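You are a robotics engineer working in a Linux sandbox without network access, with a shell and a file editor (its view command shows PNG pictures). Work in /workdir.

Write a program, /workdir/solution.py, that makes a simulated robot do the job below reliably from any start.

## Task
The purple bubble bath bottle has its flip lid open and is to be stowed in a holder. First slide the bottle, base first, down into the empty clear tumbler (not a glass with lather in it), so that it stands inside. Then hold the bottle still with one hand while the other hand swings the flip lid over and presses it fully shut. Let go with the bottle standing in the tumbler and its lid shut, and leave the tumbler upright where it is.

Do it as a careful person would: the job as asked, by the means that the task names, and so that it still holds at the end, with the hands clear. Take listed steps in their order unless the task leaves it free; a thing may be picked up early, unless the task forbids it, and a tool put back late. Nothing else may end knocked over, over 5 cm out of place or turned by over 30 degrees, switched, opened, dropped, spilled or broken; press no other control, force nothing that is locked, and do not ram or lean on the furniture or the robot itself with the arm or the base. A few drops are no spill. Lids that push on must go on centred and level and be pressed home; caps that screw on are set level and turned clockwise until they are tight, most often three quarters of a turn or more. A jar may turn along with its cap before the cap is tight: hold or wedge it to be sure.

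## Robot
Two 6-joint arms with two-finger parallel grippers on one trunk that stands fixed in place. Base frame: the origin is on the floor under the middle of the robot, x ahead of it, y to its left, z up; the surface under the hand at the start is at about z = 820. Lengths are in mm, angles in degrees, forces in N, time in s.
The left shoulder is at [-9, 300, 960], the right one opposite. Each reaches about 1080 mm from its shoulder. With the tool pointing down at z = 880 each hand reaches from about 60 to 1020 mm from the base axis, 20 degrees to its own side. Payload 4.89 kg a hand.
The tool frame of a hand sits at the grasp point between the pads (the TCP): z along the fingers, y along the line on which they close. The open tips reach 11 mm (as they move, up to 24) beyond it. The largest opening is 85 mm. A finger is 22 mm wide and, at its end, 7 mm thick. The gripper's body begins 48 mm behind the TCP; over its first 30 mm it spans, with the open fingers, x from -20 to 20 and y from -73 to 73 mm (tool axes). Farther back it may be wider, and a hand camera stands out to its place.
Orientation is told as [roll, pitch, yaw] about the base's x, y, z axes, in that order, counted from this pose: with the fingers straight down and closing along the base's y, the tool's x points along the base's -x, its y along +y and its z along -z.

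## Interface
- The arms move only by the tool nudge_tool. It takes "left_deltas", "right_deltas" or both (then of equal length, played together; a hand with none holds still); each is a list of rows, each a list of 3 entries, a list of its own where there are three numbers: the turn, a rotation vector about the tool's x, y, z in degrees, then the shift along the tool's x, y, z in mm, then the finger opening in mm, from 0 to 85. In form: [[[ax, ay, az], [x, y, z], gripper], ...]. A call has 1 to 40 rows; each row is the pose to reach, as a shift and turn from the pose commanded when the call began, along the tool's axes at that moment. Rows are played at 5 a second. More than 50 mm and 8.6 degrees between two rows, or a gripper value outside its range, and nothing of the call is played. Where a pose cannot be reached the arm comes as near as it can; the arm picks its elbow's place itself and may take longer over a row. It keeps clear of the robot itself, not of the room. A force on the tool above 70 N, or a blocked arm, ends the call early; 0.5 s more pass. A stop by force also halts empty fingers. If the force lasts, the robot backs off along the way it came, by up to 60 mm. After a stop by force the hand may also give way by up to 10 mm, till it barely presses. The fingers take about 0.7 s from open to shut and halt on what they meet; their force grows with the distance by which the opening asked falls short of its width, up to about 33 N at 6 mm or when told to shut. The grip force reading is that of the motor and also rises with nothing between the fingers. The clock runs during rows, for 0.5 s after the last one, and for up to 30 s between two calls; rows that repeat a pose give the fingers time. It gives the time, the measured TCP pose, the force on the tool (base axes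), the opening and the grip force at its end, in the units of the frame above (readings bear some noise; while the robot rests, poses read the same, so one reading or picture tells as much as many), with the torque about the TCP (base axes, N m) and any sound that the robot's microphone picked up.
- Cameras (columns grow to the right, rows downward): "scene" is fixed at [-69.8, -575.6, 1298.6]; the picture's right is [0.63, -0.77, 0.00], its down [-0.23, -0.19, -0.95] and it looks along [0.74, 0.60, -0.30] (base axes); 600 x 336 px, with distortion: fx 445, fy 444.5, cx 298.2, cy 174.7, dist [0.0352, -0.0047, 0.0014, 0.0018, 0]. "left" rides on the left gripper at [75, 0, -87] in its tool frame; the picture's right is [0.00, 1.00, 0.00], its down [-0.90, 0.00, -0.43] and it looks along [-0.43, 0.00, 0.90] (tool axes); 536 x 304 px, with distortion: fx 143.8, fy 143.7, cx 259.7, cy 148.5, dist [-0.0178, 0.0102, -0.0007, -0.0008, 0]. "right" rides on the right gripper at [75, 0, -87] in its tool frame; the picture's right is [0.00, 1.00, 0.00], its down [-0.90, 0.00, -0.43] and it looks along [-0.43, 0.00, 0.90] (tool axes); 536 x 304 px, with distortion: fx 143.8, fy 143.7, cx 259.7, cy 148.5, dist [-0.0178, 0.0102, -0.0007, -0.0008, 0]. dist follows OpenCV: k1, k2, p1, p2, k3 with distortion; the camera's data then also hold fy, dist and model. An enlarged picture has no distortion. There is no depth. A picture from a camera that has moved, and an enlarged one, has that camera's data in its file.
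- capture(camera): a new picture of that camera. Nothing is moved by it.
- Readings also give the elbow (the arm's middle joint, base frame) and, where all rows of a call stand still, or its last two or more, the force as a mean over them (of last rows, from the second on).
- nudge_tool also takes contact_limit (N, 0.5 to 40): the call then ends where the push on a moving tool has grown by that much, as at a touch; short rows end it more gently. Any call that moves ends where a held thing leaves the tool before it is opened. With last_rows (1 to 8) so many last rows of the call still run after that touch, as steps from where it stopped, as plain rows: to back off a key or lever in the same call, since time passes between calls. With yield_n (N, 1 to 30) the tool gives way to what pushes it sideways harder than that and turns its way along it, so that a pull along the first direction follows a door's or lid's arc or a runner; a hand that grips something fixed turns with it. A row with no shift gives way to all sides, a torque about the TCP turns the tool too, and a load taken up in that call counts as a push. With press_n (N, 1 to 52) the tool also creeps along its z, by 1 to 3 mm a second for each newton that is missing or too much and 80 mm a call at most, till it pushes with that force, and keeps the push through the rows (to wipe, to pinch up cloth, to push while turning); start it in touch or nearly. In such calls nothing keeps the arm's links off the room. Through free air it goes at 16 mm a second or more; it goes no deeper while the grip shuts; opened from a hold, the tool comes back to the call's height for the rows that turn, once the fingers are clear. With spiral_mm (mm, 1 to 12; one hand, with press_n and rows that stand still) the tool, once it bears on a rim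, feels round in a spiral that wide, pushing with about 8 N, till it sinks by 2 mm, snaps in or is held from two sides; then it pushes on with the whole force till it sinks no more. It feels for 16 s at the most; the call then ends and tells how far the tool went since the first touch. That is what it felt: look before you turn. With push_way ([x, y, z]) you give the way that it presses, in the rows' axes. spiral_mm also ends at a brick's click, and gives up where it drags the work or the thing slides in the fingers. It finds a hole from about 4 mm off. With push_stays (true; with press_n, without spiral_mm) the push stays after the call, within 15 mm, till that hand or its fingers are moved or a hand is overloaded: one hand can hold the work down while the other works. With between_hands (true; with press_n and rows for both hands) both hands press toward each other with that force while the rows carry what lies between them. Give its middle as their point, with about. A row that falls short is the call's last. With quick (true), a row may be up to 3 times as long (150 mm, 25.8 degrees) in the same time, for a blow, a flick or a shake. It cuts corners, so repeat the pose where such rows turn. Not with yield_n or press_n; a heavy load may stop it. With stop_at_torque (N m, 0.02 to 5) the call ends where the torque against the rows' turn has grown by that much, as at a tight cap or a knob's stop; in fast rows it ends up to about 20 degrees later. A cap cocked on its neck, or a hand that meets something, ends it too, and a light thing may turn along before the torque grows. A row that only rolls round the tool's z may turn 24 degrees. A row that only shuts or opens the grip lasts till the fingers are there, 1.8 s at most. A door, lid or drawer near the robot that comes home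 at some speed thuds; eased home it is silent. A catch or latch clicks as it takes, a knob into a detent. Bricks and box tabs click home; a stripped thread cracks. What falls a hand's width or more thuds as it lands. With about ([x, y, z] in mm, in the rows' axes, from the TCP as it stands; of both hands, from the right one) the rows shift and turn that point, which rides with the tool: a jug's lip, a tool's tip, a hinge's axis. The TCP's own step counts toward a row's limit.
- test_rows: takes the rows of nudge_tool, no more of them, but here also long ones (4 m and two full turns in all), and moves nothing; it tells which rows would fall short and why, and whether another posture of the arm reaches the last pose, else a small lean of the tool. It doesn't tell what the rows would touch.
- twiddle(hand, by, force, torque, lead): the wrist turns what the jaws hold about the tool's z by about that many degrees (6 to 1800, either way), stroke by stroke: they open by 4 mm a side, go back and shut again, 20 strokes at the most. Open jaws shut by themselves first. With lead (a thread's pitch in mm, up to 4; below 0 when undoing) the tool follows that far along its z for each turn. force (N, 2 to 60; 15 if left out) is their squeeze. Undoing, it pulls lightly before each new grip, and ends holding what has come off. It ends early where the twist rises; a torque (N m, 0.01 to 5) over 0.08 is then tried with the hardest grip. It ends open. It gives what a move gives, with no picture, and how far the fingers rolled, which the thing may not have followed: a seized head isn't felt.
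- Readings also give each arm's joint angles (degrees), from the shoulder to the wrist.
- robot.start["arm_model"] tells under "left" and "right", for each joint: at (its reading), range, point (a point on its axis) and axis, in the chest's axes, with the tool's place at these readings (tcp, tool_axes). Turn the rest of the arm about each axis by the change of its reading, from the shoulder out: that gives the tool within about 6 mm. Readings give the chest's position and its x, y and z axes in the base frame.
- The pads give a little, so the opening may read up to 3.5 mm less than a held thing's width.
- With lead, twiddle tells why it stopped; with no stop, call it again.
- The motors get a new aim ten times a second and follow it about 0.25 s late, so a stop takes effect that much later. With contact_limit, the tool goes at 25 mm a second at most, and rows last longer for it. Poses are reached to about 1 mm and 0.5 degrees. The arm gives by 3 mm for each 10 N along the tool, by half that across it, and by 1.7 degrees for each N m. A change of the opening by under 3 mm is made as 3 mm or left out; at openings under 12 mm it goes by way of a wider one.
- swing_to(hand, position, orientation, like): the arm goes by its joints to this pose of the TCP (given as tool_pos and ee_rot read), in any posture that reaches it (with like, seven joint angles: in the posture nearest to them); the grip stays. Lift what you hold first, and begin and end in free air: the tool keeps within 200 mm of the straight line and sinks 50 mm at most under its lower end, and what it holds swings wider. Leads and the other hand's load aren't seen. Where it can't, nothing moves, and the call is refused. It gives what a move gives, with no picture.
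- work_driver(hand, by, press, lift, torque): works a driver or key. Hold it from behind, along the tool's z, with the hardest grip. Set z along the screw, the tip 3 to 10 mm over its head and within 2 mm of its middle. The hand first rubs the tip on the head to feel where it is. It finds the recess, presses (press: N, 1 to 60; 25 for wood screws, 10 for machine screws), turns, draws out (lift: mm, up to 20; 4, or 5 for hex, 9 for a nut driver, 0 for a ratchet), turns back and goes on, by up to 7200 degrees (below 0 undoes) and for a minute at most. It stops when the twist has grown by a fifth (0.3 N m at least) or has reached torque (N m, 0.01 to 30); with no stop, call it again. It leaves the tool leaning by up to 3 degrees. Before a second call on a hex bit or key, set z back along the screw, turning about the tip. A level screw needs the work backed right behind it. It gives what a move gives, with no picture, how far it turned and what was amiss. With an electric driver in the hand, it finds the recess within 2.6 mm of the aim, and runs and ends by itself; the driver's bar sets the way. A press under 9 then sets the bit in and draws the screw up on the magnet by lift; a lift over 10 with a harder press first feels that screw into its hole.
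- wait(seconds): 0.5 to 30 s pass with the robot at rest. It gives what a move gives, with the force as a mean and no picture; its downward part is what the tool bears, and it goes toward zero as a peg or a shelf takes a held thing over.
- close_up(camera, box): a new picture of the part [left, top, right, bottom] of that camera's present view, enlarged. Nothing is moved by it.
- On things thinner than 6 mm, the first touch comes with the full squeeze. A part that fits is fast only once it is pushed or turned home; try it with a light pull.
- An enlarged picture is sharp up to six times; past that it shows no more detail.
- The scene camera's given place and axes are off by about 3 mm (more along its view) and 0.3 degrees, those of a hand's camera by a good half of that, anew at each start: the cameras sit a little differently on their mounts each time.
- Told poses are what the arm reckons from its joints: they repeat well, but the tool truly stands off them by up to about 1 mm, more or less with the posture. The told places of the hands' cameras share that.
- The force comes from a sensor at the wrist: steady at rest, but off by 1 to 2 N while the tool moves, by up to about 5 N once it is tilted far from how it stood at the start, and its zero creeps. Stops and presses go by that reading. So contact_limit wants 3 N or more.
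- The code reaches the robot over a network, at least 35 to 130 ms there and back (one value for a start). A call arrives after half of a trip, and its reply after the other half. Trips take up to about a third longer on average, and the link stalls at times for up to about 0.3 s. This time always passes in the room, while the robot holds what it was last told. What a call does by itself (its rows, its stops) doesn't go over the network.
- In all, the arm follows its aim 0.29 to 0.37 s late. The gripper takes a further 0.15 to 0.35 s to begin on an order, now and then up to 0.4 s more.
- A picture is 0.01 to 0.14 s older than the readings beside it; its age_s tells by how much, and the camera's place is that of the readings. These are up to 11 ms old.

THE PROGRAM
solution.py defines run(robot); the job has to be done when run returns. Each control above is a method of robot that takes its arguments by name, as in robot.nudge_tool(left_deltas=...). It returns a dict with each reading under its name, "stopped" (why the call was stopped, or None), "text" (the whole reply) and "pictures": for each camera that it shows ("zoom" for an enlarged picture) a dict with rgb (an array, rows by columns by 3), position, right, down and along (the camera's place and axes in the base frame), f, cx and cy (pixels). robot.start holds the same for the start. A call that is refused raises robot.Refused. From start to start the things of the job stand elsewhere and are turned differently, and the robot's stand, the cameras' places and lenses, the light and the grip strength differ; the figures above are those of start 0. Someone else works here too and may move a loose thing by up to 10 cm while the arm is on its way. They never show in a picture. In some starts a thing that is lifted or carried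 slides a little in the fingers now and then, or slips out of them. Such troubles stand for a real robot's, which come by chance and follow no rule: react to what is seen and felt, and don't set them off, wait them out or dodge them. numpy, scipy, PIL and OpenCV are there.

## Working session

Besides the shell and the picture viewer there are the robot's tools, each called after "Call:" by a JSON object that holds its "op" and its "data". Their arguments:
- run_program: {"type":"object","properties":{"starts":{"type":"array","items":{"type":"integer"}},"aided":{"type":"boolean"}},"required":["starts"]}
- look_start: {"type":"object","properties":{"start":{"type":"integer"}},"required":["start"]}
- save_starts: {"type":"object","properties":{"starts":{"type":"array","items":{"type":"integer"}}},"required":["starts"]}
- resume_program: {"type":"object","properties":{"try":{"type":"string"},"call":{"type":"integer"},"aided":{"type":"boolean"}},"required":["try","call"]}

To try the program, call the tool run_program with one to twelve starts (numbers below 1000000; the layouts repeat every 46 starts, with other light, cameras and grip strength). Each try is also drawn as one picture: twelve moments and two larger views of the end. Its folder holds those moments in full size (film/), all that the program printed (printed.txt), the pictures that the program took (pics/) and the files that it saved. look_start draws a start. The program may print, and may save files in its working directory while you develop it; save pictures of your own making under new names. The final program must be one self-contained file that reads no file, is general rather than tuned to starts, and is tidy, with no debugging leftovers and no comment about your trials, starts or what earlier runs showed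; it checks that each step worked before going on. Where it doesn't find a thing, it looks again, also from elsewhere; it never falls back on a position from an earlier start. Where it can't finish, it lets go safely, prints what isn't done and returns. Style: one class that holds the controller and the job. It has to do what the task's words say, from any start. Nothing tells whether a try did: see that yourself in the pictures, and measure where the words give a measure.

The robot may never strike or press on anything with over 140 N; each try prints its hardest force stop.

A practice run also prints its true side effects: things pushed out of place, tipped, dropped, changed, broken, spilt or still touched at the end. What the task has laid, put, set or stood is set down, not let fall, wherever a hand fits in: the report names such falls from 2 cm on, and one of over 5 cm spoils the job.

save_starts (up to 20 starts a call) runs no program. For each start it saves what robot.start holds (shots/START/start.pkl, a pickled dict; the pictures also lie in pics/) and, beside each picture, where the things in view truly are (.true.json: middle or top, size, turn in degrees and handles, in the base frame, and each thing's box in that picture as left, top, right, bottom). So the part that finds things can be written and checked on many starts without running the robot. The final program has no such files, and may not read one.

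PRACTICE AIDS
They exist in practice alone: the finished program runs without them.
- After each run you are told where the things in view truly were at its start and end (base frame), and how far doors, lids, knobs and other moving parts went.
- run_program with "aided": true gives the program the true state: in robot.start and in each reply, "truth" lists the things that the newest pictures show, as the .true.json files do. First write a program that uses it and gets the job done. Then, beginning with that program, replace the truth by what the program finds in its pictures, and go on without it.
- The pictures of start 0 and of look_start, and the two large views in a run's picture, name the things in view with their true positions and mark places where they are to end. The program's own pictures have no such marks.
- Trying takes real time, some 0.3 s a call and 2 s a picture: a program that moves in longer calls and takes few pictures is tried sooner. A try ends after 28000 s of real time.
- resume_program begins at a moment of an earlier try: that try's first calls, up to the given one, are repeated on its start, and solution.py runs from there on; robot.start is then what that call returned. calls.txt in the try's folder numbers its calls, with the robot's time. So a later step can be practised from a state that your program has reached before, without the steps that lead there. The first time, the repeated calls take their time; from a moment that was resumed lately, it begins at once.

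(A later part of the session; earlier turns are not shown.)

```bash
cd /workdir; sed -n 900,1340p solution.py
```

```text
    def width(self, grip):
        """How thick the bottle is between the fingers."""
        return 2 * norm(self.section(GRIP_HEIGHT)[:2] * grip[:2, 1])

    def spread(self, grip):
        """How far the fingers open to pass the bottle."""
        return min(OPEN, round(self.width(grip)) + 28.0)

    def grips(self, bottle, shapes=CARRYING_GRIPS, lift=0.0):
        """The ways to take hold of the bottle at this pose, cheapest first: cost, hand and the hand's pose on it."""
        options, solid = [], self.bottle_solid(np.eye(4))
        things = [] if self.in_tumbler(bottle) else [self.tumbler_solid()]
        for height, bearing, dip, roll in shapes:
            grip = pointing(height * UP, bearing, dip, roll) @ rigid(-5 * UP)
            approach, opening = [grip @ rigid(-back * UP) for back in (0, 30, 60, 90)], self.spread(grip)
            tool = bottle @ grip
            poses = [bottle @ pose for pose in approach] + [self.standoff(tool), rigid(lift * UP) @ tool]
            costs = {hand: self.tightness(self.room(hand, poses, opening, things + [self.waiting[OTHER[hand]]]))
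                     for hand in SIDE}
            if np.isfinite(min(costs.values())) and distance(
                    np.vstack([placed(pose, self.hand_solid(opening)) for pose in approach]), solid) > 2:
                own = abs(dip - 35) / 12 + 4 * (bearing % 180 > 0)
                options += [(own + cost + self.awkwardness(hand, tool) + self.distrust(hand, grip), hand, grip)
                            for hand, cost in costs.items() if np.isfinite(cost)]
        return sorted(options, key=COST)

    def plan_holding(self, bottle):
        """The cheapest way to hold the stowed bottle while its lid is shut: cost, hand and grip."""
        best = (np.inf, None, None)
        for cost, hand, grip in self.grips(bottle):
            if cost >= best[0]:
                break
            best = min(best, (cost + self.plan_closing(hand, bottle, grip)[0], hand, grip), key=COST)
        return best

    def plan_stowing(self, hand, grip):
        """The cheapest pose for the bottle in the tumbler, given this grip: its cost and that pose."""
        options, best = [], (np.inf, None)
        for yaw in range(0, 360, 12):
            bottle = rigid((*self.rim[:2], SEATED), yaw * UP)
            tool = bottle @ grip
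            poses = [rigid(rise * UP) @ tool for rise in (120, 60, 0)] + [tool @ rigid(-95 * UP)]
            room = self.room(hand, poses, self.spread(grip), [self.waiting[OTHER[hand]]])
            options.append((self.awkwardness(hand, tool) + self.tightness(room), bottle))
        for cost, bottle in sorted(options, key=COST):
            if cost >= best[0]:
                break
            if self.holder and not self.route(hand, rigid(HOVER * UP) @ bottle @ grip):
                continue
            closing = self.plan_closing(hand, bottle, grip)[0]
            if min(closing, best[0] - cost) > REGRIP_COST:
                closing = min(closing, REGRIP_COST + self.plan_holding(bottle)[0])
            best = min(best, (cost + closing, bottle), key=COST)
        return best

    def plan_taking(self, bottle, stowing_costs):
        """The cheapest way to take the bottle up from this pose and stow it: cost, hand and grip."""
        best = (np.inf, None, None)
        for cost, hand, grip in self.grips(bottle, lift=LIFT):
            if cost >= best[0]:
                break
            key = (hand, grip.tobytes())
            if key not in stowing_costs:
                stowing_costs[key] = self.plan_stowing(hand, grip)[0]
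            best = min(best, (cost + stowing_costs[key], hand, grip), key=COST)
        return best

    def drag_ways(self):
        """Free ways to slide and turn the bottle, as lists of motions; they keep to where the counter is known."""
        middle, solid = placed(self.bottle, 90 * UP), self.bottle_solid(self.bottle)[::3]

        def clearance(motion):
            moved = placed(motion, solid)
            return min(self.clutter.query(moved[:, :3])[0].min(), distance(moved, self.tumbler_solid()) - 10)

        needed, along = min(clearance(np.eye(4)), 20) - 4, unit(self.rim[:2] - self.first_place)
        spots = [middle[:2]] + [self.rim[:2] - back * along + aside * along[::-1] * (1, -1) for aside in (-50, 0, 50)
                                for back in np.arange(140, norm(self.rim[:2] - self.first_place) + 90, 70)]
        for spot, turn in product(spots, range(-120, 121, 30)):
            goal = rigid((*spot, middle[2]), turn * UP)
            for first in (0, 80, -80):
                halfway = rigid(middle + first * self.bottle[:3, 2] * (1, 1, 0))
                poses = (self.line(rigid(middle), halfway, 15) if first else []) + self.line(halfway, goal, 15)
                way = [pose @ rigid(-middle) for pose in poses]
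                if len(way) > 3 and not np.allclose(way[-1], np.eye(4)) \
                        and all(clearance(motion) >= needed for motion in way[::-2]):
                    yield way
                    break

    def plan_dragging(self, stowing_costs):
        """How to drag the bottle to where it can be taken up, or else nearer: cost, hand, grip and way."""
        options, best = [], (np.inf, None, None, None)
        grips = self.grips(self.bottle, DRAGGING_GRIPS)
        for way in self.drag_ways() if grips else ():
            goal = way[-1] @ self.bottle
            reach = min(norm((placed(goal, 170 * UP) - self.base(hand))[:2]) for hand in SIDE)
            cost = min(self.plan_taking(goal, stowing_costs)[0], 20 + reach / 20)
            options.append((cost + len(way) / 10, way))
        for cost, way in sorted(options, key=COST):
            for grip_cost, hand, grip in grips:
                if cost + grip_cost >= best[0]:
                    break
                poses = [motion @ self.bottle @ grip for motion in way[::-2]]
                poses.append(poses[0] @ rigid(-95 * UP))
                room = self.room(hand, poses, self.spread(grip), [self.tumbler_solid(), self.waiting[OTHER[hand]]])
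                best = min(best, (cost + grip_cost + self.tightness(room) / 2, hand, grip, way), key=COST)
        return best

    def plan_grip(self):
        """The hand and the grip to go on with, and a way to drag the bottle along if that has to come first.

        The clutter is mapped somewhat too large, so at a pinch the plan may cut into it a little.
        """
        for self.allowance in (0, 6, 12):
            way, stowing_costs = None, {}
            if self.in_tumbler(self.bottle):
                _, hand, grip = self.plan_holding(self.bottle)
            else:
                _, hand, grip = self.plan_taking(self.bottle, stowing_costs)
                if hand is None:
                    _, hand, grip, way = self.plan_dragging(stowing_costs)
            if hand:
                return hand, grip, way
        raise RuntimeError("there is no room to take hold of the bottle")

    @staticmethod
    def standoff(tool):
        """Where the hand waits above and behind a grip."""
        return rigid(90 * UP * (1 + tool[2, 2] ** 3)) @ tool @ rigid(-110 * UP)

    # ------------------------------------------------------------------ the job

    def check_bottle(self, either_way=False):
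        """Look at the bottle again and take its pose from what is seen."""
        standing = self.bottle[2, 2] > 0.99 and not self.in_tumbler(self.bottle)
        views = self.close_ups(self.bottle_solid(self.bottle))
        fits = [self.align(views, self.bottle @ rigid(turn=turn * UP),
                           (10, 10, 1, 0.3, 0.3, 12) if standing else (8, 8, 8, 4, 4, 12))
                for turn in ((0, 180) if either_way else (0,))]
        fit = max(fits, key=lambda fit: fit["bottle_match"])
        if fit["bottle_match"] < MATCHED:
            raise RuntimeError("the bottle is not where it was")
        self.bottle = fit["bottle"]
        return fit

    def inspect(self):
        """Look at the bottle closely with both hands, to tell its front from its back and see how the lid stands."""
        for hand in SIDE:
            self.watch(hand, placed(self.bottle, 120 * UP))
        self.lid_angle = self.measure_lid(self.check_bottle(either_way=True))

    def check_held(self, with_rim=False):
        """Measure how the bottle sits in the hand."""
        solid = np.vstack([self.bottle_solid(self.bottle)] + [self.tumbler_solid()] * with_rim)
        views, play = self.close_ups(solid), (8, 8, 12, 5, 5, 4)
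        pivot = self.where(self.holder)
        slides = [0] + [slid for slid in np.subtract(SLID_HEIGHTS, self.grip[2, 3]) if abs(slid) > 12]
        guesses = [self.bottle @ rigid(-slid * UP) for slid in slides]
        fit = self.best_fit(views, guesses, play, rim=self.rim if with_rim else None)
        if fit["bottle_match"] < 1.4 * MATCHED:
            guesses = [pivot @ rigid(turn=(0, swung, 0)) @ inv(pivot) @ guess
                       for guess in guesses for swung in (-24, -12, 0, 12, 24)]
            fit = self.best_fit(views, guesses, play, rim=self.rim if with_rim else None)
        if fit["bottle_match"] < MATCHED:
            raise RuntimeError("the bottle cannot be made out in the hand")
        self.bottle, self.grip = fit["bottle"], inv(fit["bottle"]) @ pivot
        return fit

    def close_on(self, hand, grip):
        """Close a hand on the bottle, looking again on the way in."""
        tool = self.bottle @ grip
        self.park(OTHER[hand])
        self.travel(hand, self.standoff(tool))
        self.fingers(hand, self.spread(grip))
        coming = [rigid(LIFT * UP) @ tool, tool @ rigid(-85 * UP), tool]
        self.watch(OTHER[hand], placed(self.bottle, 110 * UP), coming)
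        for back in (85, 0):
            self.check_bottle()
            if norm((self.bottle @ grip - tool)[:3, 3]) > 15:
                raise RuntimeError("the bottle has been moved")
            tool = self.bottle @ grip
            self.way_out = hand, tool @ rigid(-95 * UP), self.spread(grip)
            self.slide(hand, tool @ rigid(-back * UP), 15)
        self.check_bottle()
        if norm((self.bottle @ grip - tool)[:3, 3]) > 8:
            raise RuntimeError("the bottle is not between the fingers")
        self.fingers(hand, SHUT)
        if abs(self.gap(hand) - self.width(grip)) > 6:
            raise RuntimeError("the fingers did not close squarely on the bottle")
        self.holder, self.grip, self.way_out = hand, inv(self.bottle) @ self.where(hand), None
        self.picked_at = placed(self.bottle, 90 * UP)[:2]

    def take_hold(self):
        """Get a hold on the bottle that serves for the job, dragging it out first if it lies awkwardly."""
        for _ in range(4):
            hand, grip, way = self.plan_grip()
            self.tried.append((hand, grip[:3, 2]))
            self.close_on(hand, grip)
            if way is None:
                return
            self.park(OTHER[hand])
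            self.play(hand, [rigid(1.5 * UP) @ motion @ self.where(hand) for motion in way])
            self.let_go()
        raise RuntimeError("the bottle cannot be brought within easy reach")

    def pick_up(self):
        self.rise(self.holder, LIFT)
        self.check_held()
        if self.grip[2, 3] > GRIP_HEIGHT + 42:
            raise RuntimeError("the bottle has slid too far in the fingers")

    def carry(self, bottle):
        """Bring the held bottle to this pose. If it slides on the way, lift it clear and see how it hangs."""
        while self.travel(self.holder, bottle @ self.grip):
            self.grip = rigid((SLID_HEIGHTS[-1] - self.grip[2, 3]) * UP) @ self.grip
            self.rise(self.holder, 60)
            self.check_held()

    def refind_tumbler(self):
        """Search around the tumbler's last place, as someone may have moved it."""
        views, fits = [self.picture(camera) for camera in CAMERAS], []
        for place in self.rim_places(views, 3, near=self.rim):
            shown = self.close_ups(balls(ring(RIM_RADIUS + 10, 0, 12) + place, 0))
            fits.append(self.align(shown, rim=np.r_[place, RIM_RADIUS]))
        best = max(fits, key=lambda fit: fit["rim_match"])
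        if best["rim_match"] < MATCHED:
            raise RuntimeError("the tumbler is not where it was")
        self.rim = best["rim"]

    def go_over_tumbler(self):
        """Carry the bottle upright to a place well above the tumbler, with the other hand watching."""
        self.park(OTHER[self.holder])
        hand, target = self.holder, self.plan_stowing(self.holder, self.grip)[1]
        if target is None:
            raise RuntimeError("there is no room to stow the bottle with this grip")
        self.carry(rigid(HOVER * UP) @ target)
        self.watch(OTHER[hand], self.rim[:3] + 70 * UP, [target @ self.grip, self.where(hand)])

    def line_up(self):
        """Bring the bottle's base to rest just over the middle of the rim."""
        self.go_over_tumbler()
        for _ in range(8):
            fit = self.check_held(with_rim=True)
            if self.in_tumbler(self.bottle):
                return
            if fit["rim_match"] < MATCHED or norm(fit["rim"][:2] - self.rim[:2]) > 12:
                self.rise(self.holder, max(0, RIM_HEIGHT + 55 - self.bottle[2, 3]))
                self.refind_tumbler()
                self.go_over_tumbler()
                continue
            self.rim = fit["rim"]
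            goal = rigid(self.rim[:3] + 14 * UP, heading(self.bottle[:3, 0]) * UP)
            error = inv(goal) @ self.bottle
            if norm(error[:3, 3] * (1, 0.6, 0.2)) < 1.2 and norm(turn_of(error)) < 1.2:
                return
            self.slide(self.holder, goal @ self.grip, 10)
        raise RuntimeError("the bottle does not come to rest over the tumbler")

    def lower(self, depth, force):
        """Feel straight down with the holding hand; True if it touched."""
        return self.slide(self.holder, rigid(-depth * UP) @ self.where(self.holder), 5, contact_limit=force)

    def seat(self):
        """Rock the bottle upright under a light push, until the tumbler's taper holds it."""
        in_tool, height = inv(self.grip), self.bottle[2, 3]
        if height < SEATED and self.bottle[2, 2] > np.cos(np.radians(4)):
            return
        for _ in range(3):
            axes = self.where(self.holder)[:3, :3]
            righting = np.degrees(np.cross(self.bottle[:3, 2], UP)) @ axes
            steps = [rigid(turn=min(1, row / 6) * righting + angle * in_tool[:3, 0])
                     for row, angle in enumerate((0,) + (1.5, 3, 1.5, 0, -1.5, -3, -1.5, 0) * 2 + (0, 0))]
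            self.nudge(self.holder, steps, press_n=20, push_way=(-axes[2]).tolist(),
                       about=placed(in_tool, 8 * UP).tolist())
            if self.bottle[2, 3] < min(height, SEATED - 2):
                break

    def insert(self):
        """Slide the bottle base first into the tumbler until that carries it."""
        for _ in range(3):
            self.line_up()
            touched = self.lower(self.bottle[2, 3] - COUNTER - 5, 6)
            fit = self.check_held(with_rim=True)
            if touched and self.in_tumbler(self.bottle) and fit["rim_match"] > 0.6 * MATCHED:
                self.rim = fit["rim"]
                return
            self.rise(self.holder, RIM_HEIGHT + 45 - self.bottle[2, 3])
        raise RuntimeError("the bottle does not go into the tumbler")

    def open_lid(self):
        """Lift a lid that has fallen shut too early, so that it can be shut in its turn."""
        hand, path = OTHER[self.holder], self.plan_opening(self.holder, self.bottle, self.grip)[1]
        if path is None:
            return
        lookout, planned = self.where(hand), self.bottle
        self.travel(hand, path[0])
        self.fingers(hand, 62.0)
        self.check_held()
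        path = [rigid(placed(self.bottle, HINGE) - placed(planned, HINGE)) @ pose for pose in path]
        self.slide(hand, path[1], 10)
        self.fingers(hand, SHUT)
        self.nudge(hand, [inv(path[1]) @ pose for pose in path[2:-1]])
        self.fingers(hand, 62.0)
        self.slide(hand, path[-1])
        self.fingers(hand, SHUT)
        self.lid_angle, self.clicked = LID_AJAR, False
        self.travel(hand, lookout)
        self.lid_angle = self.measure_lid(self.check_held())

    def swing_lid(self, force):
        """Swing the lid over with the free hand's shut fingers and press it home."""
        hand, path = OTHER[self.holder], self.plan_closing(self.holder, self.bottle, self.grip)[1]
        if path is None:
            raise RuntimeError("this grip leaves no room to swing the lid")
        lookout = self.where(hand)
        self.travel(hand, path[0])
        self.check_held()
        path = self.lid_path(self.bottle, rigid(turn=turn_of(path[0]))) or path[1:]
        self.slide(hand, path[0], 12)
        self.play(hand, path[1:])
        self.slide(hand, rigid(-25 * self.bottle[:3, 2]) @ self.where(hand), 3, contact_limit=5)
        self.nudge(hand, [np.eye(4)] * 10, press_n=force,
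                   push_way=(-self.bottle[:3, 2] @ self.where(hand)[:3, :3]).tolist())
        self.rise(hand, 60)
        self.lid_angle, self.pressed = 0.0, True
        self.travel(hand, lookout)

    def shut_lid(self):
        """Shut the lid, first taking a new hold if this one is in the way. It is shut once that is heard and seen."""
        self.lid_angle = self.measure_lid(self.check_held())
        if self.plan_closing(self.holder, self.bottle, self.grip)[1] is None:
            self.let_go()
            self.check_bottle()
            self.take_hold()
        if self.lid_angle < 30 and not self.pressed:
            self.open_lid()
        for force in (15, 22, 28):
            self.swing_lid(force)
            self.lid_angle = self.measure_lid(self.check_held())
            if self.lid_angle <= 5 and self.clicked:
                break
        if self.lid_angle > 5:
            raise RuntimeError("the lid does not stay shut")

    def back_out(self):
        """Open the hand that is around the bottle and draw it straight back."""
        (hand, pose, opening), self.way_out = self.way_out, None
        self.fingers(hand, opening)
        self.slide(hand, pose, 15)

    def let_go(self):
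        hand, self.holder = self.holder, None
        self.way_out = hand, self.where(hand) @ rigid(-95 * UP), self.spread(self.grip)
        self.back_out()

    def set_down(self):
        """Stand the bottle back on the counter where it was taken, turned so that the hand has room."""
        hand, height = self.holder, max(self.bottle[2, 3] - COUNTER, 20)
        if norm(self.bottle[:2, 3] - self.picked_at) > 40:
            height = LIFT
        options = []
        for turn in range(-90, 91, 15):
            standing = rigid((*self.picked_at, COUNTER), (heading(self.bottle[:3, 0]) + turn) * UP)
            tool = standing @ self.grip
            poses = [rigid(height * UP) @ tool, tool, tool @ rigid(-95 * UP)]
            room = self.room(hand, poses, self.spread(self.grip), [self.tumbler_solid()])
            options.append((self.tightness(room + 6) + abs(turn) / 8, rigid(height * UP) @ standing))
        above = min(options, key=COST)[1]
        if distance(self.swept(hand, [above @ self.grip]), self.arm_now(OTHER[hand])) < 30 \
                or not self.route(hand, above @ self.grip):
            self.park(OTHER[hand])
        self.carry(above)
        self.lower(height + 70, 5)

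    def clear_hands(self):
        """Put the bottle down safely if it is in the air, let go, and take both arms up."""
        if self.holder:
            if not self.in_tumbler(self.bottle) and self.bottle_solid(self.bottle)[:, 2].min() > COUNTER + 12:
                self.set_down()
            self.let_go()
        if self.way_out:
            self.back_out()
        blocked = [hand for hand in sorted(SIDE, key=lambda hand: -self.where(hand)[2, 3])
                   if not self.went_well(self.park, hand)]
        for hand in blocked:
            self.park(hand)

    def stowed(self):
        return self.bottle is not None and self.in_tumbler(self.bottle) and self.bottle[2, 2] > np.cos(np.radians(9))

    def finished(self):
        return self.stowed() and self.pressed and self.lid_angle <= 5

    def attempt(self, number):
        """Go on with the job from wherever it stands."""
        if not self.holder:
            self.survey(number)
            self.inspect()
            if self.finished():
                return
            self.take_hold()
            if not self.in_tumbler(self.bottle):
                self.pick_up()
        if not self.in_tumbler(self.bottle):
            self.insert()
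        self.seat()
        self.shut_lid()
        self.let_go()
        self.lid_angle = self.measure_lid(self.check_bottle())
        if not self.finished():
            raise RuntimeError("the bottle does not stand shut in the tumbler")

    def went_well(self, step, *arguments):
        try:
            step(*arguments)
        except (RuntimeError, ValueError, self.robot.Refused) as trouble:
            print(f"Setback: {trouble}.")
            return False
        return True

    def run(self):
        for number in range(ATTEMPTS):
            done = self.went_well(self.attempt, number)
            if not self.went_well(self.clear_hands):
                self.went_well(self.clear_hands)
            if done:
                print("Done: the bottle stands in the tumbler with its lid shut.")
                return
        if not self.stowed():
            print("Not done: the bottle is not known to stand in the tumbler.")
        print("Not done: the lid is not known to be pressed shut.")


def run(robot):
    BottleStower(robot).run()
```

```bash
cd /workdir; ls dev; cat dev/mk.sh; cat dev/ed.py; ls runs/042_start182/film runs/042_start182/pics | head -80
```

```text
calib.py
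cl.py
cloud013_start10.pkl
cloud013_start31.pkl
cloud014_start10.pkl
cloud014_start3.pkl
cloud10.pkl
cloud16.pkl
cloud2.pkl
cloud3.pkl
collect.py
common.py
data.py
diag.py
dry.py
ed.py
exp1.py
exp_seat.py
exp_seat2.py
exp_self.py
exp_str.py
fit.py
kin.py
kin_body.py
lg.py
lie.py
main.py
main_017.py
main_018.py
main_025.py
main_028.py
main_033.py
main_035.py
main_037.py
main_039.py
mc.py
mk.sh
mont.py
off.py
p1.py
probe.py
rect.py
replay.py
st.py
summ.py
t1.py
t2.py
tcheck.py
trace.py
tstat.py
unwrap.py
wrap.py
cd /workdir; if [ "$1" = clean ]; then cp dev/main.py solution.py; else cat dev/main.py dev/wrap.py > solution.py; fi; python -m py_compile solution.py; rm -rf __pycache__
P='/workdir/dev/main.py'
class Ed:
    def __enter__(e): e.s=open(P).read(); return e
    def __exit__(e,t,*a):
        if t is None: open(P,'w').write(e.s)
    def rep(e,old,new,n=1):
        assert e.s.count(old)==n,(e.s.count(old),old)
        e.s=e.s.replace(old,new)
    def between(e,a,b,new):
        i=e.s.index(a); j=e.s.index(b,i); e.s=e.s[:i]+new+e.s[j:]
runs/042_start182/film:
00_0s.png
01_25s.png
02_109s.png
03_154s.png
04_212s.png
05_279s.png
06_387s.png
07_472s.png
08_566s.png
09_619s.png
10_683s.png
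11_748s.png

runs/042_start182/pics:
000_left.json
000_left.png
000_right.json
000_right.png
000_scene.json
000_scene.png
001_left.json
001_left.png
002_right.json
002_right.png
003_scene.json
003_scene.png
004_left.json
004_left.png
005_right.json
005_right.png
006_scene.json
006_scene.png
011_left.json
011_left.png
013_right.json
013_right.png
016_left.json
016_left.png
018_right.json
018_right.png
020_left.json
020_left.png
023_right.json
023_right.png
025_left.json
025_left.png
027_right.json
027_right.png
030_left.json
030_left.png
032_right.json
032_right.png
034_left.json
034_left.png
037_right.json
037_right.png
039_left.json
039_left.png
041_right.json
041_right.png
045_scene.json
045_scene.png
049_zoom.json
049_zoom.png
050_zoom.json
050_zoom.png
051_zoom.json
051_zoom.png
060_zoom.json
060_zoom.png
061_zoom.json
061_zoom.png
062_zoom.json
062_zoom.png
064_zoom.json
064_zoom.png
065_zoom.json
065_zoom.png
066_zoom.json
```

```bash
cd /workdir; ls runs/042_start182/pics | sed -n 60,110p | tr '\n' ' '; cat dev/wrap.py; cat dev/mont.py; cat dev/lg.py; for r in runs/039_start179 runs/039_start165 runs/040_start140 runs/040_start143; do echo $r; cat $r/printed.txt; done
```

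```text
062_zoom.png 064_zoom.json 064_zoom.png 065_zoom.json 065_zoom.png 066_zoom.json 066_zoom.png 068_zoom.json 068_zoom.png 069_zoom.json 069_zoom.png 070_zoom.json 070_zoom.png 079_left.json 079_left.png 080_right.json 080_right.png 081_scene.json 081_scene.png 083_left.json 083_left.png 085_right.json 085_right.png 087_left.json 087_left.png 090_right.json 090_right.png 092_left.json 092_left.png 094_right.json 094_right.png 096_left.json 096_left.png 099_right.json 099_right.png 101_left.json 101_left.png 103_right.json 103_right.png 105_left.json 105_left.png 108_right.json 108_right.png 110_left.json 110_left.png 112_right.json 112_right.png 116_scene.json 116_scene.png 117_left.json 117_left.png 

# ---------------- dev logging only
import time, pickle, functools
VERBOSE_DUMP = True
def run(robot):
    TR = {}; LOG = []; N = [0]; t0 = time.time()
    class Spy:
        Refused = robot.Refused; start = robot.start
        def __getattr__(s, k):
            def f(**kw):
                r = getattr(robot, k)(**kw); N[0] += 1
                for t in r.get('truth', []):
                    o = TR.get(t['name']); TR[t['name']] = t
                    if o and CC and 'size' in t and t['name'] != 'glass' and (t['name'] != 'bubble bath bottle' or not CC[0].holder) and np.linalg.norm(np.subtract(o['centre'], t['centre'])) > 4: LOG.append(f"  !! #{N[0]} {t['name']} {o['centre']} {o['yaw']} -> {t['centre']} {t['yaw']} tilt {t['tilt']}")
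                if k == 'nudge_tool':
                    h = 'left' if 'left_deltas' in kw else 'right'; heard = [l for l in r['text'].split('\n') if l.startswith('heard')]
                    if r['stopped'] or heard or len(kw) > 1 or np.linalg.norm(r[h+'_force']) > 9: LOG.append(f"     #{N[0]} {h} {[k for k in kw if 'deltas' not in k]} {r[h+'_tool_pos']} F {r[h+'_force']} gap {r[h+'_finger_gap']} {(r['stopped'] or '')[:75]} {heard}")
                return r
            return f
    CC = []; c = BottleStower(Spy()); CC.append(c); fits = []; dump = []
    f1 = lambda v: np.round(np.array(v, float), 1).tolist()
    def vs():
        out = ''
        b = TR.get('bubble bath bottle'); t = TR.get('spare tumbler'); l = TR.get('bubble bath bottle flip lid')
        if c.bottle is not None:
            out += f" B {f1(c.bottle[:3,3])} yaw {heading(c.bottle[:3,0]):.0f} tilt {np.degrees(np.arccos(min(1,c.bottle[2,2]))):.1f}"
            if b: out += f" err {f1(placed(c.bottle,87.7*UP)-b['centre'])} {wrapped(heading(c.bottle[:3,0])-b['yaw']):.0f} ttilt {b['tilt']}"
        if c.rim is not None and t: out += f" Terr {f1(c.rim[:2]-t['centre'][:2])}"
        out += f" lid {c.lid_angle:.0f}" + (f"/{l['now']:.0f}" if l else '')
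        if c.holder: out += f" grip {f1(c.grip[:3,3])} gap {c.gap(c.holder)}"
        return out
    def wrap(name):
        fn = getattr(c, name)
        def g(*a, **k):
            n0 = len(fits); r = None
            try:
                r = fn(*a, **k); return r
            finally:
                ex = ''
                if name in ('check_bottle', 'check_held', 'refind_tumbler', 'find_bottle', 'find_tumbler'):
                    ex = ' m ' + ' '.join((f"{f['bottle_match']:.2f}" if f['bottle'] is not None else '') + (f"/{f['rim_match']:.2f}" if f['rim'] is not None else '') for f in fits[n0:][-9:])
                    if len(fits) > n0:
                        f = r if isinstance(r, dict) else fits[-1]
                        dump.append(dict(name=name, call=N[0], bottle=f['bottle'], rim=f['rim'], lid=c.lid_angle, truth=dict(TR), views=[{k: v for k, v in w.items() if k != 'tone'} for w in f['views']], raw=[w['position'] for w in f['raw']]))
                if name == 'measure_lid' and r is not None: ex = f" -> {r} "
                if name == 'plan_grip' and r: ex = f" {r[0]} bearing {heading(r[1][:3,2]):.0f} dip {np.degrees(np.arcsin(-r[1][2,2])):.0f} allow {c.allowance} h {r[1][2,3]:.0f} drag {None if r[2] is None else (f1(placed(r[2][-1]@c.bottle,90*UP)),round(turn_of(r[2][-1])[2]))}"
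                LOG.append(f"#{N[0]} t{c.state['t']:.0f} r{time.time()-t0:.0f} {name}{ex}" + (vs() if name not in ('measure_lid', 'plan_grip') else ''))
                del fits[n0:]
                open('log.txt', 'w').write('\n'.join(LOG) + '\n')
        setattr(c, name, g)
    al = c.align
    def spy(views, *a, **k):
        fits.append(dict(al(views, *a, **k), raw=views)); return fits[-1]
    c.align = spy
    for name in ('open_lid', 'close_on', 'find_tumbler', 'find_bottle', 'check_bottle', 'check_held', 'measure_lid', 'plan_grip', 'refind_tumbler', 'seat', 'swing_lid', 'set_down', 'let_go', 'clear_hands', 'attempt'): wrap(name)
    mc = c.map_clutter
    def mc2(views):
        mc(views); pickle.dump(dict(clutter=c.clutter.data, bottle=c.bottle, rim=c.rim, views=[{k: v for k, v in w.items() if k != 'tone'} for w in views]), open('scene.pkl' if N[0] < 60 else f'scene{N[0]}.pkl', 'wb'))
    c.map_clutter = mc2
    try: c.run()
    finally: pickle.dump(dump, open('fits.pkl', 'wb'))
import pickle,sys,numpy as np,cv2
cam=sys.argv[1]; ids=[int(x) for x in sys.argv[3:]]
ims=[]
for i in ids:
    s=pickle.load(open(f'shots/{i}/start.pkl','rb'))
    im=s['pictures'][cam]['rgb'][:,:,::-1].copy()
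    cv2.putText(im,str(i),(5,20),0,0.7,(0,255,255),2)
    ims.append(im)
while len(ims)%3: ims.append(ims[0]*0)
cv2.imwrite(sys.argv[2],np.vstack([np.hstack(ims[i:i+3]) for i in range(0,len(ims),3)]))
import sys,re
# usage: lg.py run [from_call] [to_call]  -- compact log
r=sys.argv[1]; a=int(sys.argv[2]) if len(sys.argv)>2 else 0; b=int(sys.argv[3]) if len(sys.argv)>3 else 10**6
for l in open(f'runs/{r}/log.txt'):
    m=re.search(r'#(\d+)',l)
    if not m or not a<=int(m.group(1))<=b: continue
    if '!!' in l and ' glass ' in l: continue
    l=re.sub(r' r\d+ ',' ',l.rstrip()); l=l.replace("['press_n', 'push_way', 'about']",'ROCK').replace("['press_n', 'push_way']",'PRESS').replace("['contact_limit']",'FEEL'); l=re.sub(r'stopped in (row \d+) \(\w+ hand\): the force.*?w ',r'\1 ',l)
    l=re.sub(r' m (\S+ )+?(\S+ B)',r' m \2',l); l=re.sub(r'(-> \S+) .*',r'\1',l) if 'measure_lid' in l and '-v' not in sys.argv else l
    l=re.sub(r'\.\d(?=[,\]])','',l)
    print(l[:190])
runs/039_start179
Setback: the bottle has slipped out of the hand.
Setback: the bottle is not in sight.
Setback: the bottle is not in sight.
Setback: the bottle is not in sight.
Setback: the bottle is not in sight.
Setback: the bottle is not in sight.
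Setback: the bottle is not in sight.
Setback: the bottle is not in sight.
Setback: the bottle is not in sight.
Setback: the bottle is not in sight.
Setback: the bottle is not in sight.
Setback: the bottle is not in sight.
Not done: the bottle is not known to stand in the tumbler.
Not done: the lid is not known to be pressed shut.
runs/039_start165
Setback: the bottle has slipped out of the hand.
Setback: the bottle has slipped out of the hand.
Done: the bottle stands in the tumbler with its lid shut.
runs/040_start140
Setback: the bottle has slid too far in the fingers.
Setback: the bottle has slipped out of the hand.
Done: the bottle stands in the tumbler with its lid shut.
runs/040_start143
Setback: the bottle has slipped out of the hand.
Setback: the right arm was stopped: stopped in row 5 (right hand): the held thing left the tool; the commanded pose is now the measured one.
Setback: the bottle has slipped out of the hand.
Setback: the bottle has slipped out of the hand.
Setback: this grip leaves no room to swing the lid.
Done: the bottle stands in the tumbler with its lid shut.
```

View /workdir/runs/039_start179/film.png

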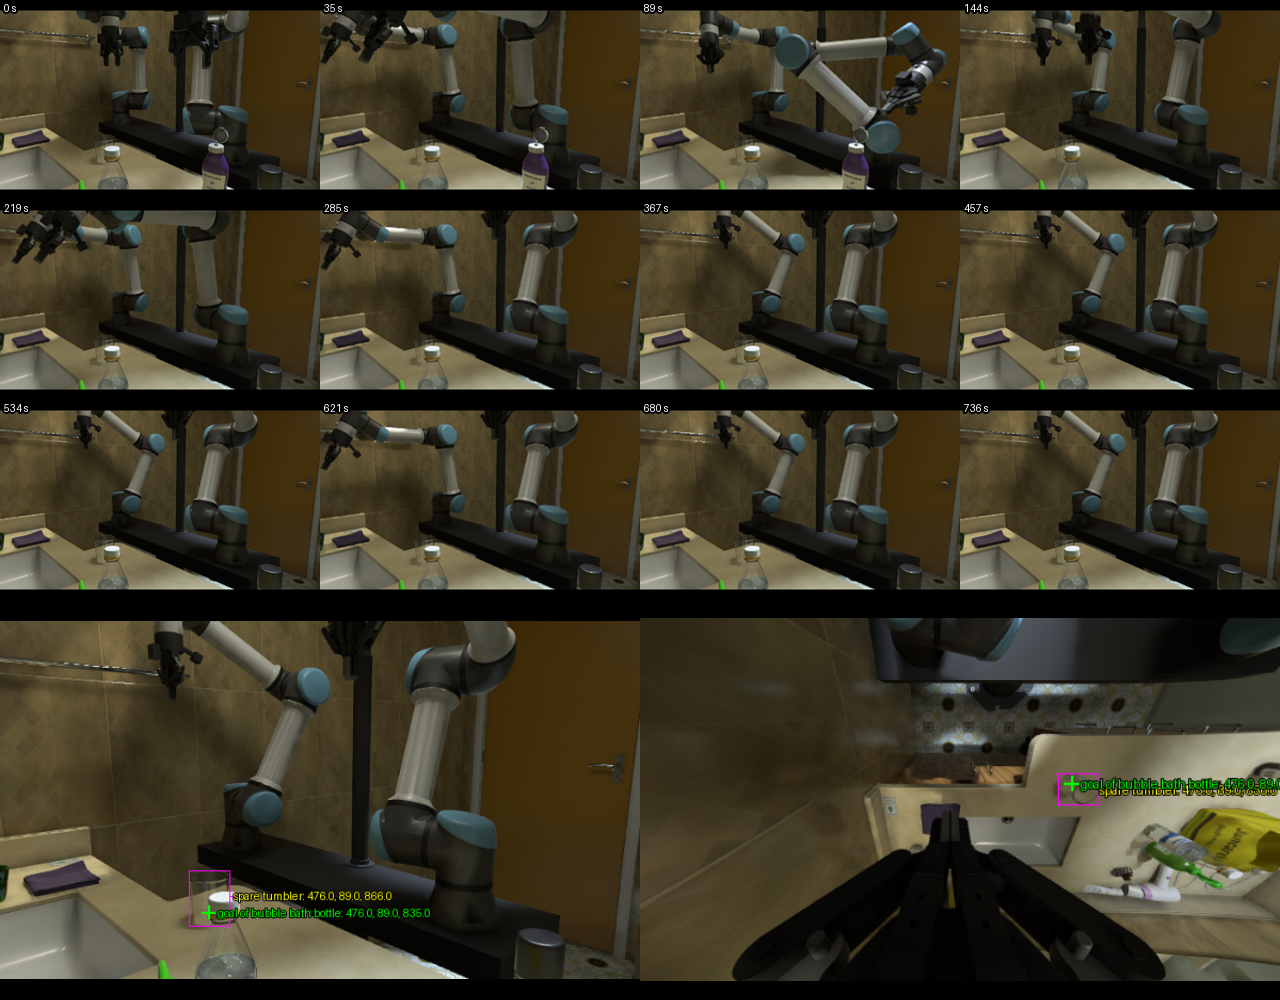

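View /workdir/runs/040_start143/film.png

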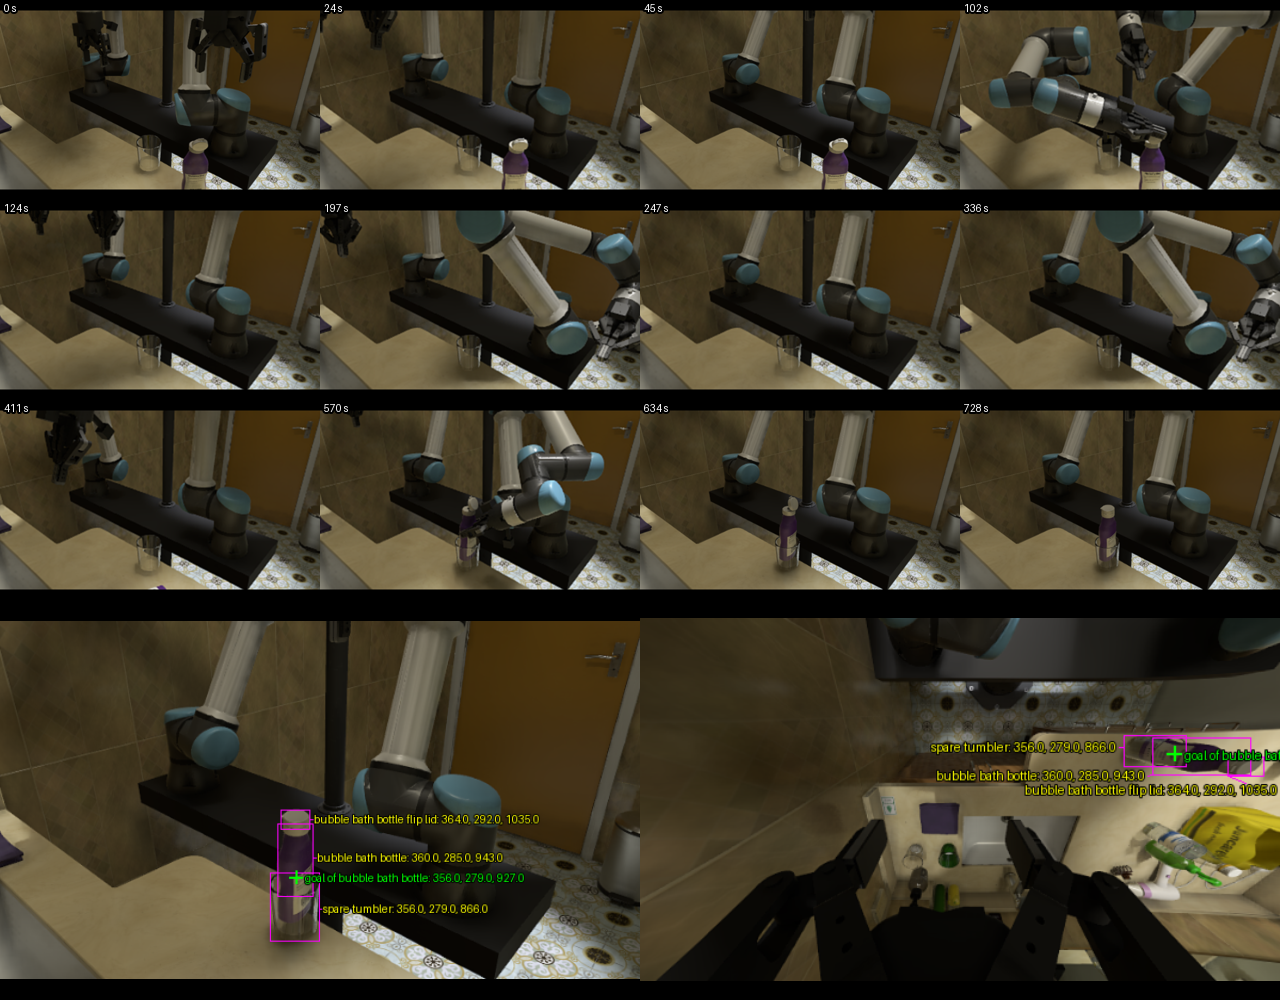

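```bash
cd /workdir; python - <<'E'
import cv2,numpy as np
ims=[cv2.imread(f'runs/042_start182/pics/{n}.png') for n in ('079_left','080_right','081_scene')]
print([i.shape for i in ims])
ims=[cv2.resize(i,(804,456)) for i in ims]
z=cv2.resize(cv2.imread('runs/042_start182/pics/070_zoom.png'),(804,456))
cv2.imwrite('/tmp/v182.png',np.vstack([np.hstack(ims[:2]),np.hstack([ims[2],z])]))
E
grep -l "slipped out" runs/*/printed.txt | wc -l; grep -l "slipped out" runs/*/printed.txt; grep -l "left the tool" runs/*/printed.txt
```

```text
[(304, 536, 3), (304, 536, 3), (336, 600, 3)]
8
runs/035_start77/printed.txt
runs/038_start43/printed.txt
runs/039_start165/printed.txt
runs/039_start179/printed.txt
runs/040_start140/printed.txt
runs/040_start143/printed.txt
runs/041_start166/printed.txt
runs/042_start182/printed.txt
runs/017_start16/printed.txt
runs/018_start1/printed.txt
runs/018_start2/printed.txt
runs/019_start1/printed.txt
runs/025_start13/printed.txt
runs/025_start25/printed.txt
runs/040_start143/printed.txt
runs/042_start182/printed.txt
```

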